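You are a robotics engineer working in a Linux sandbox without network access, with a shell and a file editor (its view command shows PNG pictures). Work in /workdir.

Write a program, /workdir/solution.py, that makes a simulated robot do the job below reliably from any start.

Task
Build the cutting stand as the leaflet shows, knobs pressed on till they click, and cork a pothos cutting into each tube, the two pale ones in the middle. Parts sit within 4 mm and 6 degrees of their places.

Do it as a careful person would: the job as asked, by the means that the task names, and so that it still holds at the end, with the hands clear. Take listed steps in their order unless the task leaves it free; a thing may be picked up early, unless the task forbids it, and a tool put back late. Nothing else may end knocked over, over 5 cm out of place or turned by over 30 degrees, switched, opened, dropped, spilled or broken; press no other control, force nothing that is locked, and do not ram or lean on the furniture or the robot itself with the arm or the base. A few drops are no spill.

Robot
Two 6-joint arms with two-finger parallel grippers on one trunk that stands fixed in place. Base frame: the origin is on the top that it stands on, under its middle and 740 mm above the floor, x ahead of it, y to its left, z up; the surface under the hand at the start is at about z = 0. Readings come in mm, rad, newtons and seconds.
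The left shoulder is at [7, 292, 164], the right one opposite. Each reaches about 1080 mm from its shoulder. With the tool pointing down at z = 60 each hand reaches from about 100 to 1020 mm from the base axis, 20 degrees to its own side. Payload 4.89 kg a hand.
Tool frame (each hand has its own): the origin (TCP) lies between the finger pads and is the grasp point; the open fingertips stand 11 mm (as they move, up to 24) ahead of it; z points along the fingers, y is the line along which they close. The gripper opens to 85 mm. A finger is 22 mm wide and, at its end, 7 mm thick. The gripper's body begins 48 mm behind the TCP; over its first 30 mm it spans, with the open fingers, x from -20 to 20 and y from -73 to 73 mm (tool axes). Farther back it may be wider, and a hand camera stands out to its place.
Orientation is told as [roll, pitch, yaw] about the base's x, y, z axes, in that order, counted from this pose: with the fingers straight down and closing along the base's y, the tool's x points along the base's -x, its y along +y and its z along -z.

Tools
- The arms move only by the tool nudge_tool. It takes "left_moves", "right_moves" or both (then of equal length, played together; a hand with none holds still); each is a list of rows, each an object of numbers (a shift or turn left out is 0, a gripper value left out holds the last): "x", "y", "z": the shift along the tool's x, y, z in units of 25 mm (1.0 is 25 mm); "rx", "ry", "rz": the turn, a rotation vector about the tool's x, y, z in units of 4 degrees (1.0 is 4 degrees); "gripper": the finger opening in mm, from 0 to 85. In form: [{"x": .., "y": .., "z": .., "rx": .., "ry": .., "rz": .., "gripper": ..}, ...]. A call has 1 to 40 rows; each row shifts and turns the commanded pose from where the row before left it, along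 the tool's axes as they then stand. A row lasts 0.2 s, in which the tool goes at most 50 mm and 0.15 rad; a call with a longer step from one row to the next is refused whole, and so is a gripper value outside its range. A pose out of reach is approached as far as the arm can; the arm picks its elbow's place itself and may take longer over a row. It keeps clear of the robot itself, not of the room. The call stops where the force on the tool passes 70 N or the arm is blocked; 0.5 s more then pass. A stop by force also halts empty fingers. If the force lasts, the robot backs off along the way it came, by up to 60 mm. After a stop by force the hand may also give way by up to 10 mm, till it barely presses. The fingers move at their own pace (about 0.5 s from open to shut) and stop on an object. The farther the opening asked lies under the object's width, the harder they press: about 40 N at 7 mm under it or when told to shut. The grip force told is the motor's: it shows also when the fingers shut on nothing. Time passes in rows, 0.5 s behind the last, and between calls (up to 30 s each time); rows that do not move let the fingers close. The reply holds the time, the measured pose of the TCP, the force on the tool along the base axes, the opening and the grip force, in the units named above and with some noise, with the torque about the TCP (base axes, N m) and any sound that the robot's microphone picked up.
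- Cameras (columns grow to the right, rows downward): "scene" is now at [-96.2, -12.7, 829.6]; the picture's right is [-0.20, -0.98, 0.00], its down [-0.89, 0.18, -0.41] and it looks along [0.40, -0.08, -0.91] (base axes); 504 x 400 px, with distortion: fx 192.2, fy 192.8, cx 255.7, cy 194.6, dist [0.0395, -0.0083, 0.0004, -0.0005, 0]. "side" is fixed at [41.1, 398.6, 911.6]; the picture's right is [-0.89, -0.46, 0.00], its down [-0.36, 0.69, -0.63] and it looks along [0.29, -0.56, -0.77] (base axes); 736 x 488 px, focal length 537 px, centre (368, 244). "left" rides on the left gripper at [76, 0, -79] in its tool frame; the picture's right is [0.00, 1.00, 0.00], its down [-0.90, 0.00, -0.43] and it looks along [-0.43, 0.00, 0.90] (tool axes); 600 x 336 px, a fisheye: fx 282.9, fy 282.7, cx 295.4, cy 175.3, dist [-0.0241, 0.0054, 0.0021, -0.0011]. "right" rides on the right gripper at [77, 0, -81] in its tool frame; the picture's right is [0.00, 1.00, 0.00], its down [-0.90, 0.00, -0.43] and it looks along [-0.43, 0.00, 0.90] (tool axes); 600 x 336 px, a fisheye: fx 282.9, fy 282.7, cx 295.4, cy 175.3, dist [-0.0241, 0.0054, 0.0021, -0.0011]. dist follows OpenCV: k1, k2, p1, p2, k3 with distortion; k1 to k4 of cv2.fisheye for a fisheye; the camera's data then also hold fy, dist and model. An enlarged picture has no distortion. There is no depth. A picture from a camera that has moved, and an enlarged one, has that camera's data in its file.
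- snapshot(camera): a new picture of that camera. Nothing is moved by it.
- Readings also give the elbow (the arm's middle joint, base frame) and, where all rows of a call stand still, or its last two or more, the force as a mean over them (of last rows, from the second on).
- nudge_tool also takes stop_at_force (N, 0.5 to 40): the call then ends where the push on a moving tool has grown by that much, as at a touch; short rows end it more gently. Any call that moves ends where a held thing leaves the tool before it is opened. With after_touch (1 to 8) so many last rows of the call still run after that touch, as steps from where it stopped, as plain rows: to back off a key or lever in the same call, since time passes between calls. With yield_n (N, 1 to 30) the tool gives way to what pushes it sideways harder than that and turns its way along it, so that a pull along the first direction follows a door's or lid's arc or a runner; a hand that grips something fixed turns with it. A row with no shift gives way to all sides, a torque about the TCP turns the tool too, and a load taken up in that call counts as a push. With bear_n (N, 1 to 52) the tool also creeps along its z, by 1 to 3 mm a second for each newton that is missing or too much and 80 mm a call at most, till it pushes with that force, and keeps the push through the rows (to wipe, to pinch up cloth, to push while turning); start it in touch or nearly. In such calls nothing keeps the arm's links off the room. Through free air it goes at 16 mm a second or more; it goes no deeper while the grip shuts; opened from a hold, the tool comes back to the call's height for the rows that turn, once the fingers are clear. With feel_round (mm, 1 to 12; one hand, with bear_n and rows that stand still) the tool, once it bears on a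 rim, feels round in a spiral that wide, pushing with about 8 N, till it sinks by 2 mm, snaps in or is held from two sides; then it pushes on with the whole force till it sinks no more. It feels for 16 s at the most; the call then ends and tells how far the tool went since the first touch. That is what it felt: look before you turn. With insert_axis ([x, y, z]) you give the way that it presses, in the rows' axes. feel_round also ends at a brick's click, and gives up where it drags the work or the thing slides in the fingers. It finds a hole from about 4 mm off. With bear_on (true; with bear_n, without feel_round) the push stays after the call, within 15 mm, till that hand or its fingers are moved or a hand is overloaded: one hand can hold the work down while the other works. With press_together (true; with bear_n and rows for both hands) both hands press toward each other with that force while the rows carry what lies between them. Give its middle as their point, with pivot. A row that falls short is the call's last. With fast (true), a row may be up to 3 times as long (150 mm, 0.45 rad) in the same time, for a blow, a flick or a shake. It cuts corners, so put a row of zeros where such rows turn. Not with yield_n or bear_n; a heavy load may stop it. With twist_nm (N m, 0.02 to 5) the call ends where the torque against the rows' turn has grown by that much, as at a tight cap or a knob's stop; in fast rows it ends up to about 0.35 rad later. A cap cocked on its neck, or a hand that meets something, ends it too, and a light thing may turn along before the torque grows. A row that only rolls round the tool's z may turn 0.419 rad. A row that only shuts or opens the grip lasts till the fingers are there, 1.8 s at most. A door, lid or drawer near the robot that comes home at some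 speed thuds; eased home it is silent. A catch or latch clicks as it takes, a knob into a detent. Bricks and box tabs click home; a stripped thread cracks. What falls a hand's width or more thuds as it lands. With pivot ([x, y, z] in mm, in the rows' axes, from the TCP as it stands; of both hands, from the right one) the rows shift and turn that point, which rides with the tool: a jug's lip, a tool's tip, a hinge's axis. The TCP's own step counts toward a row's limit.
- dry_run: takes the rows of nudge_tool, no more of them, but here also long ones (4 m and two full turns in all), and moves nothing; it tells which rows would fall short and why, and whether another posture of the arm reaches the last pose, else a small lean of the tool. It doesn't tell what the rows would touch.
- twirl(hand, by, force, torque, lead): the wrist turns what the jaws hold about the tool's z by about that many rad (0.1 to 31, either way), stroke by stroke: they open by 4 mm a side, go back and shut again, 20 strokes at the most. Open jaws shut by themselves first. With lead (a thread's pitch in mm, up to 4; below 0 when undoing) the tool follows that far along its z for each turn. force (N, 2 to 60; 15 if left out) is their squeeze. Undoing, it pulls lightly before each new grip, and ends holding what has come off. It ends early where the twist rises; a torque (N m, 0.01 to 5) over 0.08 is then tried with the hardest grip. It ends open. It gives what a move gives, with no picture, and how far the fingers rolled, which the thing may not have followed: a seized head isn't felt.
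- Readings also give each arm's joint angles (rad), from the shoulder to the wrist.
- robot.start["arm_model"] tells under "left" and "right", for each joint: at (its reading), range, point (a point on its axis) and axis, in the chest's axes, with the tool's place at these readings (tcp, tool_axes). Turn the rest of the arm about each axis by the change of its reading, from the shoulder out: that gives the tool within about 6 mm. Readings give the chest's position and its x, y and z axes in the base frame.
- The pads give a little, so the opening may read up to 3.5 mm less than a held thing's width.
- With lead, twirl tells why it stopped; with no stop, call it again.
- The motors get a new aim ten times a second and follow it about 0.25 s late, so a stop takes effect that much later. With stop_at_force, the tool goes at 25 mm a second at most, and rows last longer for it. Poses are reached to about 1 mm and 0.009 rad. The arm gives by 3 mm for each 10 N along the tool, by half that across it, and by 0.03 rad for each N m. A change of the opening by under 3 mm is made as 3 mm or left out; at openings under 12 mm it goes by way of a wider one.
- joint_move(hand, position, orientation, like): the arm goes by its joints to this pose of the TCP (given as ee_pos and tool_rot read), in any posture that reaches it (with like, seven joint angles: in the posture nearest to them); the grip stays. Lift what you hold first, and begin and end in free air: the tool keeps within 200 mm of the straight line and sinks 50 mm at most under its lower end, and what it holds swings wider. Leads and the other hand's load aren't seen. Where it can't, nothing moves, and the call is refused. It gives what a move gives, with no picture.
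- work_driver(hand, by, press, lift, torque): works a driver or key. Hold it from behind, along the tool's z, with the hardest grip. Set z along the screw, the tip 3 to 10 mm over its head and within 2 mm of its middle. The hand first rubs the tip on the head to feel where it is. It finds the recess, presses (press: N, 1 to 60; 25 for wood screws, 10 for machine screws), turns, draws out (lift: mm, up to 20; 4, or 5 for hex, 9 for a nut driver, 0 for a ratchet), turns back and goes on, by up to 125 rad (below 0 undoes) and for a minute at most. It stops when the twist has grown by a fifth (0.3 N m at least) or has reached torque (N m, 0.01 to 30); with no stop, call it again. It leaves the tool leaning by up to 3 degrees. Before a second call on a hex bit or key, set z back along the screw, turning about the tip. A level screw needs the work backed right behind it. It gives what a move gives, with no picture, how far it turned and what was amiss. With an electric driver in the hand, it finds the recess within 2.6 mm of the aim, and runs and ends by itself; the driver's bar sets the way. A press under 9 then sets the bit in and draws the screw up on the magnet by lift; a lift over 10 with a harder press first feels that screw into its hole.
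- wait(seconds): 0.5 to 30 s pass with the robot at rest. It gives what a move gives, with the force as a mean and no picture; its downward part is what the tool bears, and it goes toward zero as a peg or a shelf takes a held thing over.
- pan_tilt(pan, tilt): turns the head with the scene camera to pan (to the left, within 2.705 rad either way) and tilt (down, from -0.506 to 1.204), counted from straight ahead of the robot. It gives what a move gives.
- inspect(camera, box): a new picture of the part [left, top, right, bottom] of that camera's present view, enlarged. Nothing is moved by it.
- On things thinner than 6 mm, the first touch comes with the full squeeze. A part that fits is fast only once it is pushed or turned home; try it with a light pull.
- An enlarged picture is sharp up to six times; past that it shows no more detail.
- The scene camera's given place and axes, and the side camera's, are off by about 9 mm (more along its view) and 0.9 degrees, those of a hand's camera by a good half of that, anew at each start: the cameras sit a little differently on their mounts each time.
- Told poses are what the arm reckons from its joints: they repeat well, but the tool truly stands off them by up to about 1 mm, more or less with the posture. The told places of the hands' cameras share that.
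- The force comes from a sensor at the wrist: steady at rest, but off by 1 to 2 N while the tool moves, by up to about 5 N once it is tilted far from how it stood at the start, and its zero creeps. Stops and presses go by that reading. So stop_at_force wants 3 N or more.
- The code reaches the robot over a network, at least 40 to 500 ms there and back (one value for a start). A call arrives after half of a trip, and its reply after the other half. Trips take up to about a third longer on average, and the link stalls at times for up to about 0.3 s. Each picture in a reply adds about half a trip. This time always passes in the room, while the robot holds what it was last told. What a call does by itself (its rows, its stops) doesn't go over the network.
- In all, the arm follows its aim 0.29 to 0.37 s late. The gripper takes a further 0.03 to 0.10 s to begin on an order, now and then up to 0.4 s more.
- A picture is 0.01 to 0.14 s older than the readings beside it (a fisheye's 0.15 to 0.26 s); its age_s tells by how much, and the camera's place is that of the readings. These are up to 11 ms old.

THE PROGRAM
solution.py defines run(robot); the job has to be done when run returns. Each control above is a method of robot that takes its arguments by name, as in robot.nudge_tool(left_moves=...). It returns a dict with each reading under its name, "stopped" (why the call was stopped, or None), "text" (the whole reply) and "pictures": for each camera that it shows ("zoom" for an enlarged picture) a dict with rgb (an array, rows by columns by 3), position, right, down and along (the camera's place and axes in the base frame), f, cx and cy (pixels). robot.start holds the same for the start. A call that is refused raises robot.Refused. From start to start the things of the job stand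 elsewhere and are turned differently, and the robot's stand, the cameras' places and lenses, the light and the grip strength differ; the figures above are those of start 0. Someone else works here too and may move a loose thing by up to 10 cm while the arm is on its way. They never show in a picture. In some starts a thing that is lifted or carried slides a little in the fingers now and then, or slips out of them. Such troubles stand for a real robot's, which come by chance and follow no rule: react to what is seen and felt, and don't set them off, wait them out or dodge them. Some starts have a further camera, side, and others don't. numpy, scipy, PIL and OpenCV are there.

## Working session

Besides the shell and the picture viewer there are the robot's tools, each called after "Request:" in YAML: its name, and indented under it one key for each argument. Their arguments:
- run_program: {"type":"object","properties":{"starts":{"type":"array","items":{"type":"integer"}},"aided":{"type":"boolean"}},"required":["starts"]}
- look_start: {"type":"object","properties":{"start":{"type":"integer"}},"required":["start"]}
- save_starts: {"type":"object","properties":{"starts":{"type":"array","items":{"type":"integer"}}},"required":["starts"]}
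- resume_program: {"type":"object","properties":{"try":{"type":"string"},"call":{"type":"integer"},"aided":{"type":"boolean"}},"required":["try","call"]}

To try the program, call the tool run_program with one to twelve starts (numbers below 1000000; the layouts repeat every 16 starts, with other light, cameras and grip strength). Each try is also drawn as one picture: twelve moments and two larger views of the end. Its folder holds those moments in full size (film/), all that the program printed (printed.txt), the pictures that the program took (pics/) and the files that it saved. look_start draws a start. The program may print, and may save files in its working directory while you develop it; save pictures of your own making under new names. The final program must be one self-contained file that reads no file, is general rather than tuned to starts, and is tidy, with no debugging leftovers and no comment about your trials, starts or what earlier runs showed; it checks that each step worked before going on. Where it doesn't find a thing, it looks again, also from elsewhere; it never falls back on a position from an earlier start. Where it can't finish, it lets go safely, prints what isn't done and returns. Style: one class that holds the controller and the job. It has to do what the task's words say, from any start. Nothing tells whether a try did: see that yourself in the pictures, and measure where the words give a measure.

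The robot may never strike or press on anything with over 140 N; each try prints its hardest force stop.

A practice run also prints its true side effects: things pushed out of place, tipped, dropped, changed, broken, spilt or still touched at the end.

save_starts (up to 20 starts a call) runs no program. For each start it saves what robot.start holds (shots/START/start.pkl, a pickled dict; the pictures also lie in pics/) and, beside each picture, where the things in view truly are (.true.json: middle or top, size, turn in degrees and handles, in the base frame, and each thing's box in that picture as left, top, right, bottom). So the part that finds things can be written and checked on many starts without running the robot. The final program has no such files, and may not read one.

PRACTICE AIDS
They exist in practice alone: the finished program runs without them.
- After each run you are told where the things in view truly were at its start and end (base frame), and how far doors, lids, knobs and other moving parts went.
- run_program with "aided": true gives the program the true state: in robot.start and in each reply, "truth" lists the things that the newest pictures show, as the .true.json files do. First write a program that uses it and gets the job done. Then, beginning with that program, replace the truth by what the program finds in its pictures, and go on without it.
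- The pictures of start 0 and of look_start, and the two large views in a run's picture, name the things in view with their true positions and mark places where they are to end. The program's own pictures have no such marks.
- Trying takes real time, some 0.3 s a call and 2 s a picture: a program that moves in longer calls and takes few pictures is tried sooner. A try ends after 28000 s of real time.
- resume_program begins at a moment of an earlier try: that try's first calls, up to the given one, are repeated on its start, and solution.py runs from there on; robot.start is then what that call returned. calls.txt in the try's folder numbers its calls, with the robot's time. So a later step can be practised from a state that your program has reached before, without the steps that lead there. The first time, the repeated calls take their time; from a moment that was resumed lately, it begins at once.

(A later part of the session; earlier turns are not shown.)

```bash
cd /workdir && cat dev/p6_look.py
```

```text
    # ------------------------------------------------------------ what is where

    def add(self, sort, T, shade=None, on=None):
        thing = SimpleNamespace(name=f"{sort} {next(self.numbers)}", sort=sort, kind=KINDS[sort], shade=shade,
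                                T=None, on=None, sure=False, tries=0)
        self.things.append(thing)
        self.note(thing, T, on)
        return thing

    def note(self, thing, T, on=None):
        """Keeps where the thing is and what it sits in; what sits in it goes along. T is None while it is held."""
        for rider in self.things:
            if rider.on is thing and T is not None:
                self.note(rider, T @ np.linalg.inv(thing.T) @ rider.T, thing)
        if T is not None and on is None:
            if thing.sort == "cutting":
                T, on = pose(T[:3, 3], axes_along(T[:3, 2], Z)), self.round_stem(T)
                T[2, 3] = max(T[2, 3], HOLDER_HEIGHT * (on is self.holder))
            for stand, seat in self.seats(thing.sort):
                if T[2, 2] > 0.98 and apart(T, seat)[0] < (9 if thing.sort == "tube" else 3.5):
                    T, on = seat if thing.sort == "tube" else T, stand
        thing.T, thing.on = T, on
        if T is None:
            self.blocks[thing.name] = []
        else:
            self.blocks[thing.name] = cutting_blocks(T) if thing.sort == "cutting" else boxes(thing.kind.shape, T)

    def forget(self, thing, place):
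        """Gives the thing up as lost somewhere near this place."""
        log('  FORGET', thing.name, np.round(place))
        self.things = [known for known in self.things if known is not thing]
        self.last_seen[thing.sort] = [np.array(place), *self.last_seen[thing.sort][:2]]
        self.lost.append(thing.sort)
        del self.blocks[thing.name]

    def all_of(self, *sorts):
        return [thing for thing in self.things if thing.sort in sorts]

    def unfitted(self, sort, shade=None):
        """The known things of this sort and shade that aren't part of the stand yet."""
        return [thing for thing in self.all_of(sort) if thing.on is not self.plinth and shade in (None, thing.shade)]

    def holder_holes(self):
        return [self.holder.T @ pose((x, 0, HOLDER_HEIGHT)) for x in HOLDER_HOLES]

    def round_stem(self, T):
        """The holder or the tube in which the stem of a cutting at this pose stands, or None."""
        mouths = [(self.holder, hole) for hole in self.holder_holes()]
        mouths += [(tube, tube.T @ pose(145 * Z)) for tube in self.all_of("tube") if tube.on]
        stem = carry(T, np.outer(np.arange(-85, 5, 5), Z))
        return next((stand for stand, mouth in mouths if T[2, 2] > 0.4 and np.linalg.norm(stem - mouth[:3, 3], axis=1).min() < 14), None)

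    def seats(self, sort):
        """Where a thing of this sort can sit in the plinth or the rack, as (the stand, the pose)."""
        return ([(self.plinth, self.plinth.T @ seat) for step, seat, _ in STEPS if step == sort]
                + [(self.rack, self.rack.T @ pose((x, 0, 6))) for x in RACK_HOLES if sort == "tube"])

    # ------------------------------------------------------------ looking

    def screens(self, without=(), leaves=False):
        """The blocks that hide what lies behind them."""
        return [b for name, blocks in self.blocks.items() if name not in without
                and name.split()[0] not in ("top", "unseen", "walls", "tube")
                for b in (blocks[:-1] if name.startswith("cutting") and not leaves else blocks)]

    def shoot(self, hand, without=()):
        """A picture from a hand's camera, as a view in which the robot and the known things hide what they cover."""
        picture = self.robot.inspect(camera=hand, box=ZOOM)["pictures"]["zoom"]
        hidden = []
        for side in HANDS:
            centres, radii = arm_balls(arm_rods(self.arms[side], arm_at(self.arms[side], self.joints(side)[None])[1]))
            opening = min(self.width(side), 85)
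            balls = np.vstack([pad_balls(opening), hand_balls(opening)[7 * (side == hand):]])
            hidden += [np.column_stack([centres[0], radii + 12])[:-4 if side == hand else None],
                       np.column_stack([carry(self.tool(side), balls[:, :3]), balls[:, 3] + 2])]
        view = make_view(picture, self.eye[hand], hidden)
        veil(view, self.screens(without))
        return view

    def tool_for_view(self, hand, target, distance, yaw, lean=0.0, heading=0.0):
        """The tool pose from which the camera looks at the target, leaning by that much from straight down."""
        axes = turn(Z, heading) @ turn(Y, lean) @ turn(Z, yaw - heading) @ np.column_stack([Y, X, -Z])
        return pose(np.asarray(target, float) - distance * axes[:, 2], axes) @ np.linalg.inv(self.mount[hand])

    def viewpoints(self, hand, points, distance, without):
        """Tool poses with a view of the points: the poses, the directions of view and how good each view is."""
        target, arm = points.mean(0), self.arms[hand]
        slants = [(0, 0), *itertools.product((22, 42, 60, 76), range(0, 360, 30))]
        options = np.array([(far, yaw, *slant) for far in (0, 70, 160) for yaw in range(0, 360, 45) for slant in slants])
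        poses = np.stack([self.tool_for_view(hand, target, distance + far, *rest) for far, *rest in options])
        free = self.room_at(hand, poses, np.vstack([pad_balls(85), hand_balls(85)]), self.obstacles_for(hand)) > 25
        poses, options = poses[free], options[free]
        eyes, Q = (poses @ self.mount[hand])[:, :3, 3], joints_for(arm, poses)[0]
        centres, radii = arm_balls(arm_rods(arm, arm_at(arm, Q)[1])[:4])
        screens, seen = self.screens(without, True) + self.arm_blocks(other(hand), self.rest[other(hand)])[:7], np.zeros(len(poses))
        if len(self.load[other(hand)]):
            screens += ball_blocks(self.tool(other(hand)), hand_balls(self.width(other(hand)))[::2], 2)
        for point in points:
            seen += (hits(point, eyes - point, screens) > 1) & (rod_gap(centres, radii, eyes, point + 0 * eyes, 10) > 0)
        return poses, unit(target - eyes), seen / len(points) - options[:, 0] / 900 - (options[:, 2] / 130) ** 2

    def look(self, hand, points, count, distance=200, without=(), views=(), axis=0 * Z):
        """Adds views of the points, from well spread places, up to count; the other hand helps where this one can't.

        The views of a thin thing with this axis are across it, and spread round it.
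        """
        views, across = list(views), np.eye(3) - np.outer(axis, axis)
        for side in (hand, other(hand)):
            if len(views) >= count or len(self.load[side]) or side != hand and len(views) > 1:
                continue
            poses, ways, merit = self.viewpoints(side, points, distance, without)
            Q, merit = joints_for(self.arms[side], poses)[0], merit - 0.7 * (ways @ axis) ** 2
            for _ in range(count + 10):
                if len(views) == count or not np.any(merit > 0):
                    break
                spreads = [90 - np.abs(angle_between(ways @ across, view.told[:3, 2] @ across) - 90) for view in views]
                spread = np.min([*spreads, np.full(len(ways), 60)], 0)
                best = np.argmax(merit + spread / 70 - 0.06 * np.abs(Q - self.joints(side)).max(1) - 9 * (merit <= 0))
                if self.travel(side, poses[best], 85, tries=12):
                    views.append(self.shoot(side, without))
                    merit[angle_between(ways, ways[best]) < 12] = 0
                else:
                    merit[np.abs(Q - Q[best]).max(1) < 0.5] = 0
        return views

    def look_at(self, hand, thing, count, views=()):
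        """Adds close views of the thing, up to count."""
        distance = 300 if np.ptp(thing.kind.balls[:, 0]) > 150 else 190
        axis = thing.T[:3, 2] * (thing.sort in ("cutting", "tube"))
        return self.look(hand, self.marks_of(thing), count, distance, [thing.name], views, axis)

    # ------------------------------------------------------------ finding

    def survey(self):
        """Looks over the whole top with both hands, sets their cameras right and notes all that they show."""
        stations = {"right": ((230, -330, 520, 90), (480, -330, 520, 0), (200, -90, 520, 40), (450, -70, 520, 0),
                              (300, -20, 400, -75), (300, -20, 380, 90)),
                    "left": ((430, 100, 520, 0), (400, 320, 520, 0), (170, 220, 520, -40), (300, 20, 400, 75),
                             (300, 20, 380, -90))}
        seen = {hand: [] for hand in HANDS}
        for hand in HANDS[::-1]:
            for x, y, distance, yaw in stations[hand]:
                if any(self.travel(hand, self.tool_for_view(hand, (x, y, 0), distance, yaw + by), 85) for by in (0, 45, 90)):
                    seen[hand].append(self.shoot(hand))
                if seen["right"] and len(self.blocks["unseen"]) < 3:
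                    self.blocks["unseen"].append(block(matches(HOLDER, seen["right"])[0][1], (165, 45, 205)))
                    log('  holder first', fmt(self.blocks["unseen"][-1][0]))
        views = seen["left"] + seen["right"]
        boards = [(shape, matches(shape, views)[0][1]) for shape in (PLINTH, RAIL)]
        for hand in HANDS:
            boards = list(zip((PLINTH, RAIL), calibrate(self.eye[hand], seen[hand], boards)))
        leaflet = matches(LEAFLET, views, ((380, 680), (-300, 250)), turns=(-15, 15))[0][1]
        self.blocks.update(leaflet=leaflet_blocks(leaflet), walls=find_walls(views))
        score, second = matches(LEAFLET, views, ((380, 680), (leaflet[1, 3] + 420, 800)), turns=(-9, 9))[0]
        if score > 0.2:
            self.blocks["other kit"] = other_kit_blocks(second)
        self.holder, self.rack = (self.add(sort, locate(KINDS[sort].shape, views)[0][1]) for sort in ("holder", "rack"))
        self.plinth = self.add("plinth", boards[0][1])
        for _, hole in self.seats("tube")[4:]:
            self.add("tube", hole)
        for view in views:
            veil(view, self.screens())
        rail = self.add("rail", boards[1][1])
        self.blocks["unseen"] = [block(pose((330, -100, 0)), (400, 570, 70)), block(self.holder.T, (160, 50, 205))]
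        for hand in HANDS[::-1]:
            seen[hand] += self.look(hand, self.marks_of(self.plinth), 4, 250, [self.plinth.name, rail.name])
            own = [view for view in seen[hand] if view.eye is self.eye[hand]]
            self.note(self.plinth, calibrate(self.eye[hand], own, boards, (3, 2, 2))[0])
            if hand == "right":
                seen[hand] += self.look(hand, carry(self.holder.T, brick((-130, 0, 130), (-45, 45), [25])), 4, 340)
        views = seen["left"] + seen["right"]
        for sort in ("upright", "knob", "cutting"):
            self.discover(sort, views, TABLE, heights=[0])
        del self.blocks["unseen"][0]
        save_views(views, 'survey')
        for view in views:
            veil(view, self.screens())
        self.unseen = unseen_share(views)

    def discover(self, sort, views, area, heights=(0, 28)):
        """Notes the things of this sort that the views show in the area and that aren't known yet."""
        kind = KINDS[sort]
        if sort == "cutting":
            holes = self.holder_holes() + [seat for _, seat in self.seats(sort) if self.fitted("rail", STEPS[2][1])]
            found = find_cuttings(views, area, holes, [thing.T for thing in self.all_of(sort) if thing.T is not None])
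        else:
            found = find_tubes(views, area) if sort == "tube" else locate(kind.shape, views, kind.count, heights, area=area)
        log('  discover', sort, [(round(s, 2), fmt(T)) for s, T in found[:5]])
        for share, T in found:
            shade = shade_of(T, views) if sort == "cutting" else None
            solid = self.obstacles(["unseen", *(cutting.name for cutting in self.all_of("cutting"))])
            apart_from_all = sort == "cutting" or gap(middle_of(kind.shape, T)[None, None], np.zeros(1), solid) > 2
            missing = sum(thing.shade == shade for thing in self.all_of(sort)) < (2 if shade else kind.count)
            if share > (0.25 if sort == "knob" else 0.5) and apart_from_all and missing:
                self.add(sort, T, shade).sure = share > 0.75

    def search(self, sort, enough, looks=14):
        """Looks near the last place of such a thing, and where the top was seen least, till there is enough."""
        low = self.obstacles(["top", "unseen", *(thing.name for thing in self.all_of("cutting"))])
        need = self.unseen + 0.01 + sum(100 * np.exp(-np.linalg.norm(CELLS - place, axis=1) / 120) for place in self.last_seen[sort])
        need *= gap(CELLS[:, None] - np.outer((0, 16), Z), np.zeros(2), low) > 5
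        near, views, height = np.linalg.norm(CELLS - CELLS[:, None], axis=2) < 75, [], 190 if sort == "tube" else 75
        for _ in range(looks):
            if enough():
                break
            patch = np.flatnonzero(near[np.argmax(near @ need)])
            points = CELLS[patch[np.argsort(-need[patch])[:16:2]]]
            log('  search', sort, np.round(points.mean(0)))
            before, middles = self.blocks["unseen"], (points.mean(0), *self.last_seen[sort])
            self.blocks["unseen"] = before + [block(pose(middle * (1, 1, 0)), (200, 200, height)) for middle in middles]
            new = self.look(nearer_hand(points[0]), points + (height - 75) * Z / 3, 3 + (sort == "tube"), 225 + height)
            self.blocks["unseen"] = before
            need *= unseen_share(new)
            need[patch] *= 0.1
            views = views[-9:] + new
            if new:
                self.discover(sort, views, around(points.mean(0), 200))
        return enough()

    def recover(self):
        """Looks for the things that were given up as lost."""
        while self.lost:
            sort = self.lost.pop()
            self.search(sort, lambda: len(self.all_of(sort)) == KINDS[sort].count, 6)

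    def marks_of(self, thing):
        """Points of the thing that a view should show."""
        if thing.sort == "cutting":
            return carry(thing.T, np.outer((-70, -35, 4, 8, 12), Z))
        corners = np.vstack(thing.kind.shape.solids)
        return carry(thing.T, np.linspace(corners.min(0), corners.max(0), 7)[1:-1])

    def refit(self, thing, views):
        """The thing's pose by these views, and how well they agree with it; after a poor fit it is sought close by."""
        shape, place = thing.kind.shape, thing.T[:3, 3]
        others = [known.T for known in self.all_of(thing.sort) if known is not thing and known.T is not None]
        if thing.sort == "knob":
            return fit_knob(thing.T, views)
        if thing.sort == "tube":
            T, share = fit_tube(thing.T, views)
            return tube_at_rest(T), share
        if thing.sort == "cutting":
            T, share = fit_cutting(thing.T, views, firmness=2.0)
            found = [fit_corked(pose(place), views)[::-1]] if thing.on and thing.T[2, 2] > 0.97 else []
            if max([(share, T), *found], key=lambda match: match[0])[0] < 0.7:
                found += find_cuttings(views, around(place, 60), [], others)
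        else:
            T, share = fit_part(shape, thing.T, views)
            turns = None if shape is UPRIGHT else yaw_of(thing.T) + np.array([-80, 80])
            found = locate(shape, views, 2, area=around(place, 120), turns=turns) if share < 0.85 else []
            found = [(score - 0.1, F) for score, F in found if all(len(distinct(shape, [(1, F), (1, O)])) > 1 for O in others)]
        return max([(share, T), *found], key=lambda match: match[0])[::-1]

    def examine(self, hand, thing):
        """Looks closely at the thing, unless that was just done, and notes where it is. Returns whether it is there."""
        if thing is self.examined:
            return True
        self.examined = thing
        if thing.on is self.rack:
            self.follow(hand, thing.on)
            return True
        views = self.look_at(hand, thing, 2 if thing.sort in ("upright", "rail") else 3)
        if len(views) < 2:
            return True
        T, share = self.refit(thing, views)
        log('  examine', thing.name, fmt(T), round(share, 2), np.round(apart(T, thing.T), 1))
        if share < (0.35 if thing.sort == "knob" else 0.45):
            self.forget(thing, thing.T[:3, 3])
            if thing.on is self.holder:
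                self.follow(hand, self.holder)
            self.discover(thing.sort, views, around(T[:3, 3], 120))
            return False
        self.note(thing, T)
        thing.shade, thing.sure = thing.shade and shade_of(T, views), True
        if thing.sort == "cutting" and len(self.all_of("knob")) < 2:
            self.discover("knob", views, around(T[:3, 3], 80))
        if thing.sort == "knob" and abs(T[2, 2]) < 0.5:
            views = self.look(hand, self.marks_of(thing), 3, 170, [thing.name], axis=np.cross(Z, T[:3, 2])) + views
            self.note(thing, fit_knob(T, views)[0])
        if thing.sort == "tube" and T[2, 2] < 0.9:
            self.tell_ends(hand, thing)
        return True

    def tell_ends(self, hand, tube):
        """Looks closely at both ends of a fallen tube, to note which is its bottom."""
        def rounded(T):
            views = self.look(hand, carry(T, np.outer((-5, 0, 10), Z)), 1, 170, [tube.name], axis=2 * T[:3, 2])
            save_views(views, f'end{self.robot.n}'); log('  END', self.robot.n, np.round(T[:3].ravel(), 4).tolist())
            return sum(roundness(T, view) for view in views)

        self.note(tube, max((tube.T, other_way_up(tube.T, 145)), key=rounded))

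    def follow(self, hand, stand):
        """Looks whether the plinth, the rack or the holder is where it was, and finds it anew if it isn't."""
        views = self.look_at(hand, stand, 2)
        T, share = self.refit(stand, views) if views else (stand.T, 1)
        log('  follow', stand.name, fmt(T), round(share, 2), np.round(apart(T, stand.T), 1))
        if share < 0.5:
            without = [thing.name for thing in self.things if stand is thing or stand is thing.on]
            T, share = self.refit(stand, views + self.look(hand, self.marks_of(stand), 3, 480, without))
            log('  found', stand.name, fmt(T), round(share, 2), np.round(apart(T, stand.T), 1))
        self.note(stand, T)
```

```bash
cd /workdir && cat dev/p4_find.py; cat dev/p3_parts.py | head -200 | cut -c1-200 | sed -n 1,0p
```

```text
# ---------------------------------------------------------------- finding things

TABLE = ((-110, 760), (-640, 520))
CELL = 3.0


def ground(area, z=0.0):
    """The points of a level grid over the area, as rows along x by columns along y."""
    x, y = np.meshgrid(np.arange(*area[0], CELL), np.arange(*area[1], CELL), indexing="ij")
    return np.stack([x, y, z + 0 * x], axis=2)


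CELLS = ground(TABLE, 18)[::7, ::7].reshape(-1, 3)


def around(place, radius):
    return (place[0] - radius, place[0] + radius), (place[1] - radius, place[1] + radius)


def unseen_share(views):
    """For each of the top's cells, how likely these views would have missed a thing there."""
    return 0.4 ** sum((sighted(view, CELLS)[1] for view in views), np.zeros(len(CELLS)))


def matches(shape, views, area=TABLE, turns=None, height=0.0, count=1):
    """The poses in which the shape best explains its colour in the views, as (score, pose), best first."""
    found = []
    for rest in shape.rests:
        probe = rest.probe
        extent = np.linalg.norm(probe[:, :2], axis=1).max()
        margin = int(extent / CELL) + 1
        wider = [(low - margin * CELL, high + margin * CELL) for low, high in area]
        maps = {z: tint_at(views, shape.tint, ground(wider, z + height))[0].astype(np.float32) for z in set(probe[:, 2])}
        step = min(np.degrees(5 / extent), 10)
        best, best_turn = -np.ones(next(iter(maps.values())).shape), 0
        for degrees in np.arange(*((0, rest.period) if turns is None else turns), step):
            cells = np.round(probe[:, :2] @ turn(Z, degrees)[:2, :2].T / CELL).astype(int) + margin
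            score = 0
            for z, colour in maps.items():
                level = probe[:, 2] == z
                kernel = np.bincount(cells[level] @ (2 * margin + 1, 1), probe[level, 3], (2 * margin + 1) ** 2)
                score = score + cv2.filter2D(colour, -1, kernel.reshape(2 * margin + 1, -1), borderType=cv2.BORDER_CONSTANT)
            best, best_turn = np.maximum(best, score), np.where(score > best, degrees, best_turn)
        best, best_turn = best[margin:-margin, margin:-margin], best_turn[margin:-margin, margin:-margin]
        peaks = np.argwhere(best == ndimage.maximum_filter(best, 9))
        for i, j in sorted(peaks, key=lambda at: -best[tuple(at)])[:4 * count]:
            T = flat_pose(area[0][0] + CELL * i, area[1][0] + CELL * j, height, best_turn[i, j]) @ rest.pose
            found.append((float(best[i, j]), T))
    return distinct(shape, found)[:count]


def middle_of(shape, T):
    return carry(T, (shape.solids[0].min(0) + shape.solids[0].max(0)) / 2) if hasattr(shape, "solids") else T[:3, 3]


def fit_part(shape, T, views, reaches=(8, 4, 2)):
    """As fit, for a thing that stands on the top; a loose part that doesn't fit so may rest on something else."""
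    T, share = fit(shape, T, views, ON_TOP, reaches, firmness=1.5)
    if 0.1 < share < 0.75 and any(shape is part for part in (UPRIGHT, RAIL, KNOB)):
        raised, better = fit(shape, T, views, FREE[:, :3] if shape is KNOB else FREE, (14, 10, 6, 4, 2.5), firmness=0.5)
        if better > share + 0.15 and carry(raised, np.vstack(shape.solids))[:, 2].min() > -3:
            return raised, better
    return T, share


def locate(shape, views, count=1, heights=(0,), **search):
    """The best fitting poses of the shape, as (share of its edges that agree, pose), best first."""
    found = [T for z in heights for score, T in matches(shape, views, height=z, count=count + 3, **search) if score > 0.12]
    return distinct(shape, [fit_part(shape, T, views, (14, 8, 4, 2.5))[::-1] for T in found])


def distinct(shape, found):
    kept = []
    for score, T in sorted(found, key=lambda match: -match[0]):
        if all(np.linalg.norm(middle_of(shape, T) - middle_of(shape, better)) > 22 for _, better in kept):
            kept.append((score, T))
    return kept


def directions(count):
    """Unit vectors spread evenly over the sphere."""
    z = 1 - (2 * np.arange(count) + 1) / count
    a = np.arange(count) * np.pi * (3 - np.sqrt(5))
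    return np.column_stack([np.sqrt(1 - z * z) * np.cos(a), np.sqrt(1 - z * z) * np.sin(a), z])


def read(volume, corner, spacing, points):
    """The values of a grid of cubes at these points."""
    cells = np.clip(np.round((points - corner) / spacing).astype(int), 0, np.array(volume.shape) - 1)
    return volume[cells[..., 0], cells[..., 1], cells[..., 2]]


def rod_freedom(T):
    return np.column_stack([FREE[:, :3], np.vstack([np.zeros((3, 2)), T[:3, :2]])])


def other_way_up(T, length):
    return T @ pose(length * Z, turn(X, 180))


def bore_seen(T, views):
    """How surely the views show the rim of a knob's bore at T's origin; below zero if they show a plain face."""
    total = 0
    for view in views:
        uv, seen = sighted(view, carry(T, lathe(*((0, r) for r in (3, 3.8, 4.6, 5.4, 7, 7.8)), sides=16)), "brass")
        light = np.log(sample(view.rgb, uv).mean(1) + 10).reshape(6, 16)
        rim = np.median(light[4:].min(0) - light[:4].min(0))
        facing = T[:3, 2] @ unit(T[:3, 3] - view.told[:3, 3])
        if facing > 0.25: log('    bore', round(facing, 2), round(rim, 2), round(seen.mean(), 2))
        total += ramp(facing, 0.25, 0.6) * ramp(seen.mean(), 0.6, 1) * (ramp(rim, 0, 0.24) - 0.5)
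    return total


def fit_knob(T, views):
    """As fit_part, for a knob in any attitude."""
    attitudes = [np.eye(3)] + [turn(Z, yaw) @ turn(Y, 90) for yaw in range(0, 180, 30)]
    fits = [fit_part(KNOB, pose(middle_of(KNOB, T), axes) @ pose(-11.5 * Z), views) for axes in attitudes]
    log('    knob', [round(s, 2) for _, s in fits])
    T, share = max(fits, key=lambda found: found[1] + 0.06 * found[0][2, 2])
    return max((T, other_way_up(T, 23)), key=lambda T: bore_seen(T, views)), share


def roundness(T, view):
    """How much better the tube's rounded bottom than a square end fits the view at T's origin."""
    light = cv2.GaussianBlur(np.log(view.rgb.mean(2) + 10), (0, 0), 0.8)
    shifts, strengths = np.array(list(itertools.product(np.arange(-3, 3.1, 0.5), [0], np.arange(-7, 7.1, 0.5)))), []
    T = pose(T[:3, 3], axes_along(T[:3, 2], np.cross(T[:3, 2], view.told[:3, 2])))
    for shape in (TUBE, SQUARE_END):
        points, normals = outline(shape, T, view, 1.5)
        end = (points - T[:3, 3]) @ T[:3, 2] < 12
        uv, normals = project(view, points[end] + (shifts @ T[:3, :3].T)[:, None])[0], normals[end]
        step = np.abs(sample(light, uv + 1.5 * normals) - sample(light, uv - 1.5 * normals))
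        strengths.append(np.minimum(step / 0.06, 1).mean(1).max() if end.any() else 0)
    log('    roundness', np.round(strengths, 2))
    return strengths[0] - strengths[1]


def fit_tube(T, views):
    """The pose that lays a tube on the views, and how well they agree with it, from 0 to 1."""
    heights = np.arange(-60, 206)
    window = np.r_[np.full(10, -1.5), np.full(10, 2), np.ones(126), np.full(10, 2), np.full(10, -1.5)] / 166
    for reach in (12, 7, 4):
        T, _ = fit(None, T, views, rod_freedom(T), [reach] * 2, tube_marks, 0.3)
        ridges = [glass_ridge(T, view, heights, 1) for view in views]
        along = sum(np.maximum(ridge.max(1), 0) * seen for ridge, _, _, seen in ridges) / (sum(seen for *_, seen in ridges) + 0.7)
        score = np.correlate(along, window)
        T = T @ pose((score.argmax() - 50) * Z)
    return T, float(min(2.2 * score.max(), 1))


def tube_at_rest(T):
    """Sets a tube that nearly stands upright, and one that nearly lies on the top level."""
    middle, axis = middle_of(TUBE, T), T[:3, 2]
    if abs(axis[2]) > 0.99:
        axis = Z
    elif abs(axis[2]) < 0.12 and middle[2] < 17:
        middle[2], axis = 12.5, axis * (1, 1, 0)
    return pose(middle, axes_along(axis)) @ pose(-72.5 * Z)


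def tube_matches(views, area):
    """Poses of a rod of glass with none round it, in any attitude, as (score, pose), best first."""
    wider, spacing = [(low - 80, high + 80) for low, high in area], 2 * CELL
    layers = [tint_at(views, "glass", ground(wider, z)[::2, ::2]) for z in np.arange(0, 290, spacing)]
    glass = ndimage.uniform_filter(np.stack([value ** 2 * count / (count + 1) * (count > 1) for value, count in layers], 2), 2)
    glass -= 0.8 * ndimage.uniform_filter(glass, 9)
    corner, ways, found = np.array([wider[0][0], wider[1][0], 0]) - CELL, directions(1200)[:610], []
    for cell in np.argsort(-glass, axis=None)[:3000:2]:
        middle = corner + spacing * np.array(np.unravel_index(cell, glass.shape))
        way = ways[middle[2] - 72 * ways[:, 2] > -8]
        score = np.sqrt(np.maximum(read(glass, corner, spacing, middle + way[:, None] * np.arange(-66, 67, 11)[:, None]), 0)).mean(1)
        if len(way):
            found.append((float(score.max()), pose(middle, axes_along(way[score.argmax()])) @ pose(-72.5 * Z)))
    return distinct(TUBE, found)


def find_tubes(views, area):
    """The tubes in the area, as (agreement, pose), best first."""
    fits = [fit_tube(T, views) for _, T in tube_matches(views, area)[:24]]
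    return distinct(TUBE, [(share, tube_at_rest(T)) for T, share in fits])


def cutting_matches(views, area, top=125):
    """Poses where a cork has a thin green stem on one side and leaves on the other, as (score, pose), best first."""
    wider = [(low - 90, high + 90) for low, high in area]
    levels, corner = np.arange(0, top + 90, CELL), np.array([wider[0][0], wider[1][0], 0])

    def volume(name):
        layers = [tint_at(views, name, ground(wider, z)) for z in levels]
        return np.stack([value ** 2 * count / (count + 0.5) * (count > 1) for value, count in layers], 2).astype(np.float32)

    green, cork = volume("stem"), ndimage.uniform_filter(volume("cork"), 5)
    leafy, thick = ndimage.maximum_filter(ndimage.uniform_filter(green, 3), 7), ndimage.uniform_filter(green, 5)
    thin = ndimage.maximum_filter(np.minimum(green, 2 * (green - thick)), 2)
    likely = (cork > 0.3) & (ndimage.maximum_filter(green, 21) > 0.3)
    likely[1::2] = likely[:, 1::2] = likely[:, :, 1::2] = likely[:, :, :2] = likely[:, :, levels > top] = False
    ways, found = directions(1500), []
    for middle in corner + CELL * np.argwhere(likely):
        way = ways[middle[2] - 90 * ways[:, 2] > -6]
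        stem = read(thin, corner, CELL, middle - way[:, None] * np.arange(24, 86, 6)[:, None]).mean(1)
        leaves = read(leafy, corner, CELL, middle + way[:, None] * np.arange(30, 76, 15)[:, None]).mean(1)
        score = np.maximum(stem, 0) * (0.3 + leaves) * read(cork, corner, CELL, middle[None])
        found.append((float(score.max()), pose(middle - 3 * way[score.argmax()], axes_along(way[score.argmax()]))))
    return distinct(CORK, [match for match in found if match[0] > 0.02])


def leafiness(T, views):
    """How surely there is green where the cutting's leaves should be."""
    rings = np.stack([lathe((z, 0), (z, 7), (z, 14), (z, 21), sides=12) for z in (48, 62)])
    value, count = tint_at(views, "green", carry(T, rings))
    return float(np.mean((value * (count > 0)).max(1))) if count.any() else 0.5


def stem_share(T, views):
    """How much of the stem's line is green in these views."""
    stem = [stem_marks(T, view, 1) for view in views]
    error, weight = np.concatenate([mark_errors(m, T)[0] for m in stem]), np.concatenate([m.weight for m in stem])
    return float((np.sum(weight * (np.abs(error) < 6)) + 1) / (len(weight) + 3))


def fit_cutting(T, views, firmness=0.0):
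    """The pose that lays the cork's outline and the stem on the views, and how well all agrees, from 0 to 1."""
    anchor = T
    for reach in (8, 5, 3, 2):
        T, _ = fit(CORK, T, views, rod_freedom(T), [reach], stem_marks, firmness, anchor)
    inside = tint_at(views, "cork", carry(T, lathe((-6, 5), (4, 9), (12, 9), sides=6)))[0].mean()
    edges = max(fit(CORK, T, views, FIXED, [2])[1], 0)
    return T, float(np.sqrt(stem_share(T, views) * inside * (0.4 + 0.6 * edges) * min(1, 0.1 + 1.2 * leafiness(T, views))))


def fit_stem(T, views):
    """As fit_cutting, by the stem alone, for a cutting whose cork the fingers hide; every view that shows it must agree."""
    T, _ = fit(None, T, views, np.kron(np.eye(2), T[:3, :2]), (14, 10, 6, 4, 2), stem_marks, 3.0)
    shares = sorted(stem_share(T, [view]) for view in views)
    return T, float(np.mean(shares) * shares[len(shares) > 2])


def fit_corked(T, views):
    """As fit_cutting, for a cutting that hangs by its cork in a hole, with its stem out of sight."""
    T, edges = fit(HEAD, T, views, FREE[:, :3], (7, 4, 2), firmness=3.0)
    inside = tint_at(views, "cork", carry(T, lathe((5, 7), (11, 7), sides=6)))[0].mean()
    log('    corked', round(edges, 2), round(inside, 2), round(leafiness(T, views), 2))
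    return T, float(np.sqrt(inside * (0.3 + 0.7 * max(edges, 0))) * leafiness(T, views))


def same_cutting(A, B):
    """Whether two poses lean on the same cork or the same stem."""
    off = A[:3, 3] - B[:3, 3] + 6 * (A[:3, 2] - B[:3, 2])
    stem = carry(np.linalg.inv(B) @ A, np.outer((-30, -55, -80), Z))
    astray = np.linalg.norm(stem - np.outer(np.clip(stem[:, 2], -95, 60), Z), axis=1)
    return np.linalg.norm(off * (1, 1, 0.6)) < (19 if angle_between(A[:3, 2], B[:3, 2]) > 35 else 24) or np.median(astray) < 9


def find_cuttings(views, area, holes, known):
    """The cuttings in the area or in the holes, but for those at the known poses, as (agreement, pose), best first."""
    kept = [(1, T) for T in known]
    fits = [fit_cutting(T, views)[::-1] for _, T in cutting_matches(views, area)[:32]]
    fits += [fit_corked(T, views)[::-1] for T in holes if tint_at(views, "green", carry(T, 50 * Z))[1] > 1]
    for score, T in sorted(fits, key=lambda match: -match[0]):
        if score > 0.4 and not any(same_cutting(T, better) for _, better in kept):
            kept.append((score, T))
    return kept[len(known):]


def shade_of(T, views):
    """Whether the cutting is dark or pale, by the hue of its stem and its leaves."""
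    local = np.vstack([np.outer(np.arange(-80, -20, 0.5), Z), lathe((45, 4), (55, 10), (55, 20), (70, 10), sides=12)])
    hues = [[-18.0]]
    for view in views:
        uv, seen = sighted(view, carry(T, local))
        green = seen & (sample(tint(view, "green"), uv) > 0.8)
        hues.append(sample(view.maps["hue"], uv)[green])
    return "dark" if np.mean(np.concatenate(hues) < -16) > 0.5 else "pale"


def find_walls(views):
    """The blocks of the walls behind and to the right of the top, from their brown skirting."""
    brown, count = tint_at(views, "skirting", ground(((100, 900), (-850, -300))))

    def first(seen, brown, start, sign, otherwise):
        share = np.sum(brown * seen, 1) / np.maximum(np.sum(seen, 1), 12)
        return start + sign * CELL * np.argmax(share > 0.4) if np.any(share > 0.4) else otherwise

    back = first(count[160:, 110:] > 0, brown[160:, 110:], 580, 1, 680)
    right = first(count[:150, ::-1].T[60:] > 0, brown[:150, ::-1].T[60:], -481, -1, -550)
    return wall_blocks(back, right)
```

```bash
cd /workdir && cat dev/p3_parts.py; cat dev/off.py; cat dev/lg.sh
```

```text
# ---------------------------------------------------------------- the parts

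def stencil(solids, z, bores=()):
    """Points (x, y, z, weight) that count for the solids' plan, and against a band round it and the bores in it."""
    low = np.vstack(solids).min(0)[:2] - 12
    size = np.ceil(np.vstack(solids).max(0)[:2] + 12 - low).astype(int)
    plan = np.zeros(size[::-1], np.uint8)
    for solid in solids:
        cv2.fillConvexPoly(plan, cv2.convexHull(np.round(solid[:, :2] - low).astype(np.int32)), 1)
    for x, diameter in bores:
        cv2.circle(plan, tuple(np.round((x, 0) - low).astype(int)), int(diameter / 2), 0, -1)
    inside = np.exp(-ndimage.distance_transform_edt(plan) / 15) * plan
    outside = (ndimage.distance_transform_edt(1 - plan) < 10) * (1 - plan)
    weight = (inside / inside.sum() - outside / outside.sum())
    rows, columns = np.nonzero(weight)
    return np.column_stack([columns + low[0], rows + low[1], z + 0 * rows, weight[rows, columns]])


def board(colour, length, width, heights, bores, slots=()):
    """A level board with holes in a row. Its x runs along it; z = 0 is the top that it stands on."""
    solids, top = [brick((-length / 2, length / 2), (-width / 2, width / 2), heights)], heights[1]
    edges = [oblong(0, 0, length, width, top)] + [bore(x, 0, diameter, top) for x, diameter in bores]
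    edges += [oblong(x, 0, 12.4, 26.4, top, hole=True) for x in slots]
    return SimpleNamespace(tint=colour, solids=solids, edges=np.vstack(edges),
                           rests=[SimpleNamespace(pose=np.eye(4), period=180, probe=stencil(solids, top, bores))])


def loose(colour, solids, rests):
    """A small part, with the ways it can lie: (turn, height of its origin, degrees after which it looks the same)."""
    ways = []
    for axes, height, period in rests:
        T = pose(height * Z, axes)
        lying = [carry(T, solid) for solid in solids]
        ways.append(SimpleNamespace(pose=T, period=period, probe=stencil(lying, 0.7 * np.vstack(lying)[:, 2].max())))
    return SimpleNamespace(tint=colour, solids=solids, rests=ways)


def boxes(shape, T):
    """The shape's solids as obstacles."""
    blocks = []
    for solid in shape.solids:
        half = np.ptp(solid, axis=0) / 2
        rounding = 0.7 * half.min() * (len(solid) > 8)
        blocks.append(block(T @ pose(solid.min(0) + half), half - rounding, rounding))
    return blocks


SOCKETS = (-99.0, -33.0, 33.0, 99.0)
POSTS = (-155.0, 155.0)
RACK_HOLES = (-84.0, -28.0, 28.0, 84.0)
HOLDER_HOLES, HOLDER_HEIGHT = (-108.0, -36.0, 36.0, 108.0), 102

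PLINTH = board("walnut", 360, 90, (0, 28), [(x, 26.3) for x in SOCKETS], POSTS)
RAIL = board("walnut", 350, 46, (0, 15), [(x, 26.8) for x in SOCKETS] + [(x, 11.1) for x in POSTS])
RACK = loose("pine", [brick((-115, 115), (-35, 35), (0, 42))], [(np.eye(3), 0, 180)])
HOLDER = loose("pine", [brick((-150, 150), (-22, 22), (90, 102)), brick((-150, 150), (-35, 35), (0, 8)),
                        brick((-150, -138), (-22, 22), (8, 90)), brick((138, 150), (-22, 22), (8, 90))],
               [(np.eye(3), 0, 180)])

# An upright's origin is the middle of the shoulder round its tenon; z runs to the pin.
UPRIGHT = loose("beech", [brick((-9, 9), (-18, 18), (0, 85)), brick((-5.8, 5.8), (-12.8, 12.8), (-16, 0)),
                          lathe((85, 5), (107, 5), (111, 3.5))],
                [(turn(Y, 90), 9, 360), (turn(X, 90), 18, 360)])
# A knob's origin is the mouth of its bore.
KNOB = loose("brass", [lathe((0, 10), (14, 11.4), (23, 10))], [(np.eye(3), 0, 1)])
TUBE = SimpleNamespace(tint="glaze", solids=[lathe((0, 6.5), (2, 10.5), (7, 12.5), (145, 12.5))])
SQUARE_END = SimpleNamespace(solids=[lathe((0, 12.5), (145, 12.5))])
# A cutting's origin is the underside of its cork's head; z runs to the leaves.
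CORK = SimpleNamespace(tint="cork", solids=[lathe((0, 13.5), (15.5, 13.5)), lathe((0, 9.2), (-7.5, 9.2), (-13.5, 7.5))])
HEAD = SimpleNamespace(tint="cork", solids=CORK.solids[:1])

# The leaflet leans back on its stand. Its origin is the middle of the sheet's foot; x runs level to the back.
LEAFLET_SLOPE = np.array([np.sin(np.radians(30)), 0, np.cos(np.radians(30))])
LEAFLET = SimpleNamespace(tint="paper", rests=[SimpleNamespace(pose=np.eye(4), period=360, probe=np.array(
    [(x, y, 0, np.sign(x) / 280) for x in (-8, -4, 4, 8) for y in range(-207, 210, 6)]
    + [(*(z / LEAFLET_SLOPE[2] * LEAFLET_SLOPE + x * X + s * (210 - y) * Y), np.sign(y) / 60)
       for z in (20, 50, 80) for x in range(-6, 7, 3) for s in (-1, 1) for y in (-8, 5)]))])


def leaflet_blocks(T):
    sheet = pose(153 * LEAFLET_SLOPE - 3 * X, axes_along(LEAFLET_SLOPE))
    return [block(T @ sheet, (1, 210, 153), 4), block(T @ pose((170, 0, 132)), (20, 60, 132)), block(T @ pose(95 * X), (95, 210, 4))]


def other_kit_blocks(T):
    """A second leaflet, and the parts of its kit, which lie before it and to its left."""
    return leaflet_blocks(T) + [block(T @ pose((-165, 150, 0)), (170, 330, 22)), block(T @ pose((-150, 300, 0)), (150, 200, 130))]


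def grasp_set(width, rolls, tilt, point, past, cost, far_camera=0.0, spares=(11, 4.5)):
    """Ways to take a part across this width, each from all the rolls about the part's z.

    The tool leans by tilt from the part's -z and its fingertips end so far past the point. Having the camera on
    the part's upper side costs far_camera, and opening the fingers by little costs something too.
    """
    toward, ways = turn(Y, -tilt) @ -Z, []
    for side, spare in itertools.product((1, -1), spares):
        G = pose(point + (past - fingertip(width)) * toward, np.column_stack([np.cross(side * Y, toward), side * Y, toward]))
        ways.append(SimpleNamespace(poses=np.stack([flat_pose(0, 0, 0, roll) @ G for roll in rolls]), width=width,
                                    opening=width + 2 * spare, cost=cost + far_camera * (side < 0) + 0.3 * (spare < 8)))
    return ways


def round_grasps(width, top):
    """Ways to take the last 18 mm of a round part."""
    options = ((0, 13, 0), (20, 9.5, 0.2), (40, 7.5, 0.5), (60, 7, 0.8), (75, 8, 0.9), (90, 9.5, 1))
    return [way for tilt, past, cost in options for way in grasp_set(width, ALL_ROUND, tilt, (top - 5) * Z, past, cost, 0.2)]


def pushes(opening):
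    """The way in which nearly shut fingers come down behind the origin, to push it along x; each pose has its cost."""
    slants, poses, costs = [(0, 0), *itertools.product((20, 38, 55), range(0, 360, 90))], [], []
    for (lean, heading), yaw, back, under in itertools.product(slants, range(0, 360, 90), (16, 22, 29, 38, 52), (8.5, 3)):
        T = pose(-back * X, turn(Z, heading) @ turn(Y, lean) @ turn(Z, yaw) @ FINGERS_DOWN) @ pose(-fingertip(opening) * Z)
        poses.append(shifted(T, -(under + lowest(T[None], pad_balls(opening))) * Z))
        costs.append(back / 50 + 0.3 * (under < 5))
    return SimpleNamespace(poses=np.stack(poses), cost=np.array(costs), width=opening, opening=opening)


def filling(solids):
    """Balls that fill the solids."""
    balls = []
    for solid in solids:
        low, high = solid.min(0), solid.max(0)
        radius = (high - low).min() / 2
        rows = [np.linspace(a + radius, b - radius, int(np.ceil((b - a) / radius / 2 - 0.01))) for a, b in zip(low, high)]
        balls += [(*centre, radius) for centre in itertools.product(*rows)]
    return np.array(balls)


def cutting_blocks(T):
    """Cork, plug, stem, stalks and leaves; a cutting that lies has its widest leaves spread level."""
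    rods = ((6, 9.5, 13.5), (-6, -4, 9.2), (-86, -13, 2.5), (16, 40, 5), (60, 73, 23 + 9 * ramp(T[2, 2], 0.3, 0.6)))
    return [rod(carry(T, a * Z), carry(T, b * Z), radius) for a, b, radius in rods]


def kind(shape, count=1, grasps=(), rolls=(0, 180), entry=0, closing=(), balls=None, rests=None):
    """A sort of thing: how many there are, how it is taken, and by which turns about its z it looks the same.

    entry is how deep it goes into its seat; the fingers close on it in steps, so far under its width.
    """
    return SimpleNamespace(shape=shape, count=count, grasps=grasps, entry=entry, closing=closing,
                           rolls=np.stack([flat_pose(0, 0, 0, roll) for roll in rolls]),
                           rests=rests or [rest.pose for rest in shape.rests],
                           balls=filling(shape.solids) if balls is None else np.array(balls, float))


ALL_ROUND = range(0, 360, 15)
UPRIGHT_GRASPS = [
    way for tilt, cost in ((50, 0.2), (60, 0), (72, 0), (90, 0.1)) for height, extra in ((52, 0), (66, 0.1))
    for width, rolls, half in ((36, (0, 180), 9), (18, (90, 270), 14))
    for way in grasp_set(width, rolls, tilt, height * Z, half - 2.5 - 11 * np.cos(np.radians(tilt)), cost + extra, 0.6)]
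RAIL_GRASPS = [
    way for tilt in (0, 15, 30) for x in (0, -16, 16, -66, 66)
    for way in grasp_set(46, (0, 180), tilt, (x, 0, 2.5 + 11 * np.sin(np.radians(tilt))), 0, tilt / 60 + abs(x) / 80)]
HOLDER_GRASPS = [
    way for tilt in (0, 25) for x in (0, -72, 72, -132, 132)
    for way in grasp_set(44, (0, 180), tilt, (x, 0, 88 + 11 * np.sin(np.radians(tilt))), 0, tilt / 60 + abs(x) / 200)]
CUTTING_GRASPS = [
    way for tilt, cost in ((55, 0.5), (62, 0.1), (68, 0), (78, 0), (90, 0.1), (105, 0.6), (120, 0.7), (135, 0.8), (150, 0.9))
    for past, shallow in ((10.5, 0), (8, 0.1), (4.5, 0.8))
    for way in grasp_set(27, ALL_ROUND, tilt, 8 * Z, past, cost + shallow, 0.5)]
# Where a cork's head rests on a board, the fingers take it higher up.
CUTTING_GRASPS += [way for tilt, height, past, cost in ((90, 12.7, 9, 0.5), (80, 14, 8, 0.7), (68, 14.5, 6.5, 0.9))
                   for way in grasp_set(27, ALL_ROUND, tilt, height * Z, past, cost, 0.3)]
PUSHES = pushes(3)
COLUMN = np.array([(0, 0, 0, 22), (0, 0, 45, 40), (0, 0, 90, 65), (0, 0, 170, 60)], float)  # a hand from above, at any turn
CUTTING_BALLS = [(0, 0, 7.5, 13.5), (0, 0, -6, 9), (0, 0, 26, 6), (0, 0, 48, 16), (0, 0, 68, 23),
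                 *((0, 0, z, 2.5) for z in range(-86, -15, 7))]

KINDS = {
    "plinth": kind(PLINTH), "rack": kind(RACK),
    "holder": kind(HOLDER, 1, HOLDER_GRASPS, closing=[5], balls=[
        (x, y, z, 5) for x in range(-145, 146, 29) for y, z in ((-30, 5), (30, 5), (-17, 97), (17, 97))]
        + [(x, y, z, 5) for x in (-145, 145) for y in (-17, 0, 17) for z in (5, 30, 60)]),
    "upright": kind(UPRIGHT, 2, UPRIGHT_GRASPS, entry=16, closing=[8]),
    "rail": kind(RAIL, 1, RAIL_GRASPS, entry=26, closing=[8]),
    "knob": kind(KNOB, 2, round_grasps(24, 24) + grasp_set(24, ALL_ROUND, 135, 7 * Z, 5, 1.5), ALL_ROUND,
                 entry=11, closing=[8], rests=[np.eye(4), pose(12 * Z, turn(Y, 90))]),
    "tube": kind(TUBE, 4, round_grasps(25, 145), ALL_ROUND, entry=118, closing=[5], rests=[pose(12.5 * Z, turn(Y, 90))]),
    # A cork is soft: the fingers stop at the first step at which they feel it.
    "cutting": kind(CORK, 4, CUTTING_GRASPS, ALL_ROUND, entry=88, closing=[-6, -3, 0.2, 3.5], balls=CUTTING_BALLS,
                    rests=[pose(17 * Z, turn(Y, 83)), pose(48 * Z, turn(Y, 112))]),
}

# The leaflet's steps: the sort of part, its seat on the plinth and, of a cutting, its shade.
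STEPS = ([("upright", pose((x, 0, 28)), None) for x in POSTS[::-1]] + [("rail", pose(113 * Z), None)]
         + [("knob", pose((x, 0, 128)), None) for x in POSTS] + [("tube", pose((x, 0, 10)), None) for x in SOCKETS]
         + [("cutting", pose((x, 0, 155)), shade) for x, shade in zip(SOCKETS[::-1], ("dark", "pale", "pale", "dark"))])
# offline preamble: loads the built program
import sys; sys.path.insert(0,'/workdir/dev')
exec(compile(open('/workdir/solution.py').read(),'/workdir/solution.py','exec'))
from mont import mont
from data import *
LOG=sys.stdout
def show(view,gamma=0.7): return (255*(np.clip(view.rgb[...,::-1],0,255)/255.)**gamma*(0.6+0.4*view.seen[...,None])).astype('u1').copy()
def dots(im,uv,col,sc=1):
    for u in np.round((uv+0.5)*sc-0.5).astype(int):
        if 0<=u[0]<im.shape[1] and 0<=u[1]<im.shape[0]: im[u[1],u[0]]=col
def replies(run):
    out=[]; f=open(sorted(glob.glob(f'/workdir/runs/{run}*/replies.pkl'))[0],'rb')
    try:
        while 1: out.append(pickle.load(f))
    except EOFError: return out
def ck(run,tag): return restore(sorted(glob.glob(f'/workdir/runs/{run}*/ck_{tag}.pkl'))[0],lambda n:SimpleNamespace(n=n))
def reshoot(job,R,n,without=()):
    i=[k for k,e in enumerate(R) if e[0]==n][0]; _,name,k,rep=R[i]
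    j=max(q for q in range(i) if R[q][1]=='nudge_tool'); job.state=R[j][3]; job.aim={h:job.tool(h) for h in HANDS}
    job.robot=SimpleNamespace(inspect=lambda **kw:rep,n=n); return job.shoot(k['camera'],without)
def shots(R,a,b): return [n for n,name,k,r in R if name=='inspect' and a<=n<=b]
def tr(R,n,word): return [(t['centre'],t['yaw'],t['tilt']) for e in R if e[0]==n for t in e[3].get('truth',[]) if word in t['name']]
def draw(im,v,shape,T,col=(0,255,0)):
    dots(im,project(v,outline(shape,T,v,3)[0])[0],col); return im
def pic(R,n,size=450):
    r=[e for e in R if e[0]==n][0][3]; im=r['pictures']['zoom']['rgb'][...,::-1].copy()
    im=(255*(im/255.)**0.7).astype('u1'); cv2.putText(im,str(n),(10,30),0,1,(0,0,255),2); return cv2.resize(im,(size,size),interpolation=cv2.INTER_AREA)
def grid(ims,cols=4,out='/workdir/v/a.png'):
    ims=list(ims)
    while len(ims)%cols: ims.append(ims[0]*0)
    cv2.imwrite(out,np.vstack([np.hstack(ims[i:i+cols]) for i in range(0,len(ims),cols)]))
class End(Exception): pass
class Replay:
    """feeds recorded replies after call n; raises End after call `until`"""
    class Refused(Exception): pass
    def __init__(s,R,n,until=1e9): s.R={e[0]:e for e in R}; s.n=n; s.until=until
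    def __getattr__(s,name):
        def call(**k):
            if s.n+1>s.until or s.n+1 not in s.R: raise End(name,k)
            s.n+=1; e=s.R[s.n]
            if e[1]!=name or set(e[2])!=set(k): raise End('differs',s.n,name,e[1])
            return e[3]
        return call
def replay(run,tag,until=1e9):
    R=replies(run); job=ck(run,tag); job.robot=Replay(R,job.robot.n,until); return job,R
#!/bin/bash
# short log of a run: lg.sh NNN[_startS] [from-pattern]; env W = width, ALL=1 keeps the calls and small checks
f=/workdir/runs/$1/log.txt; [ -f $f ] || f=$(ls /workdir/runs/$1*/log.txt | head -1)
if [ -n "$2" ]; then sed -n "/$2/,\$p" $f; else cat $f; fi | grep -v -e HOLD -e CHECKPOINT -e '^DONE' | grep -v -E '^   #[0-9]+ . [0-9]+ \{[^}]*\} \[[^]]*\] F \[[^]]*\] w [0-9.]+ [0-9.]+ *$' | sed -E 's/stopped in row/row/; s/the commanded pose is now the measured one//; s/\|yaw [-0-9.]+//g; s/np.float(64|32)//g; s/ +/ /g; s/cutting /c/g' | if [ -n "$ALL" ]; then cat; else grep -v -E '^ #.*(FORCE|snap)|^ #[0-9]+ . [0-9]+ \{.stop_at_force|track|left to go|touch|pressed|in place|bore|^ knob \[|corked|follow rack|reach (tube|knob)|STEP [2-8]$'; fi | cut -c1-${W:-170}
```

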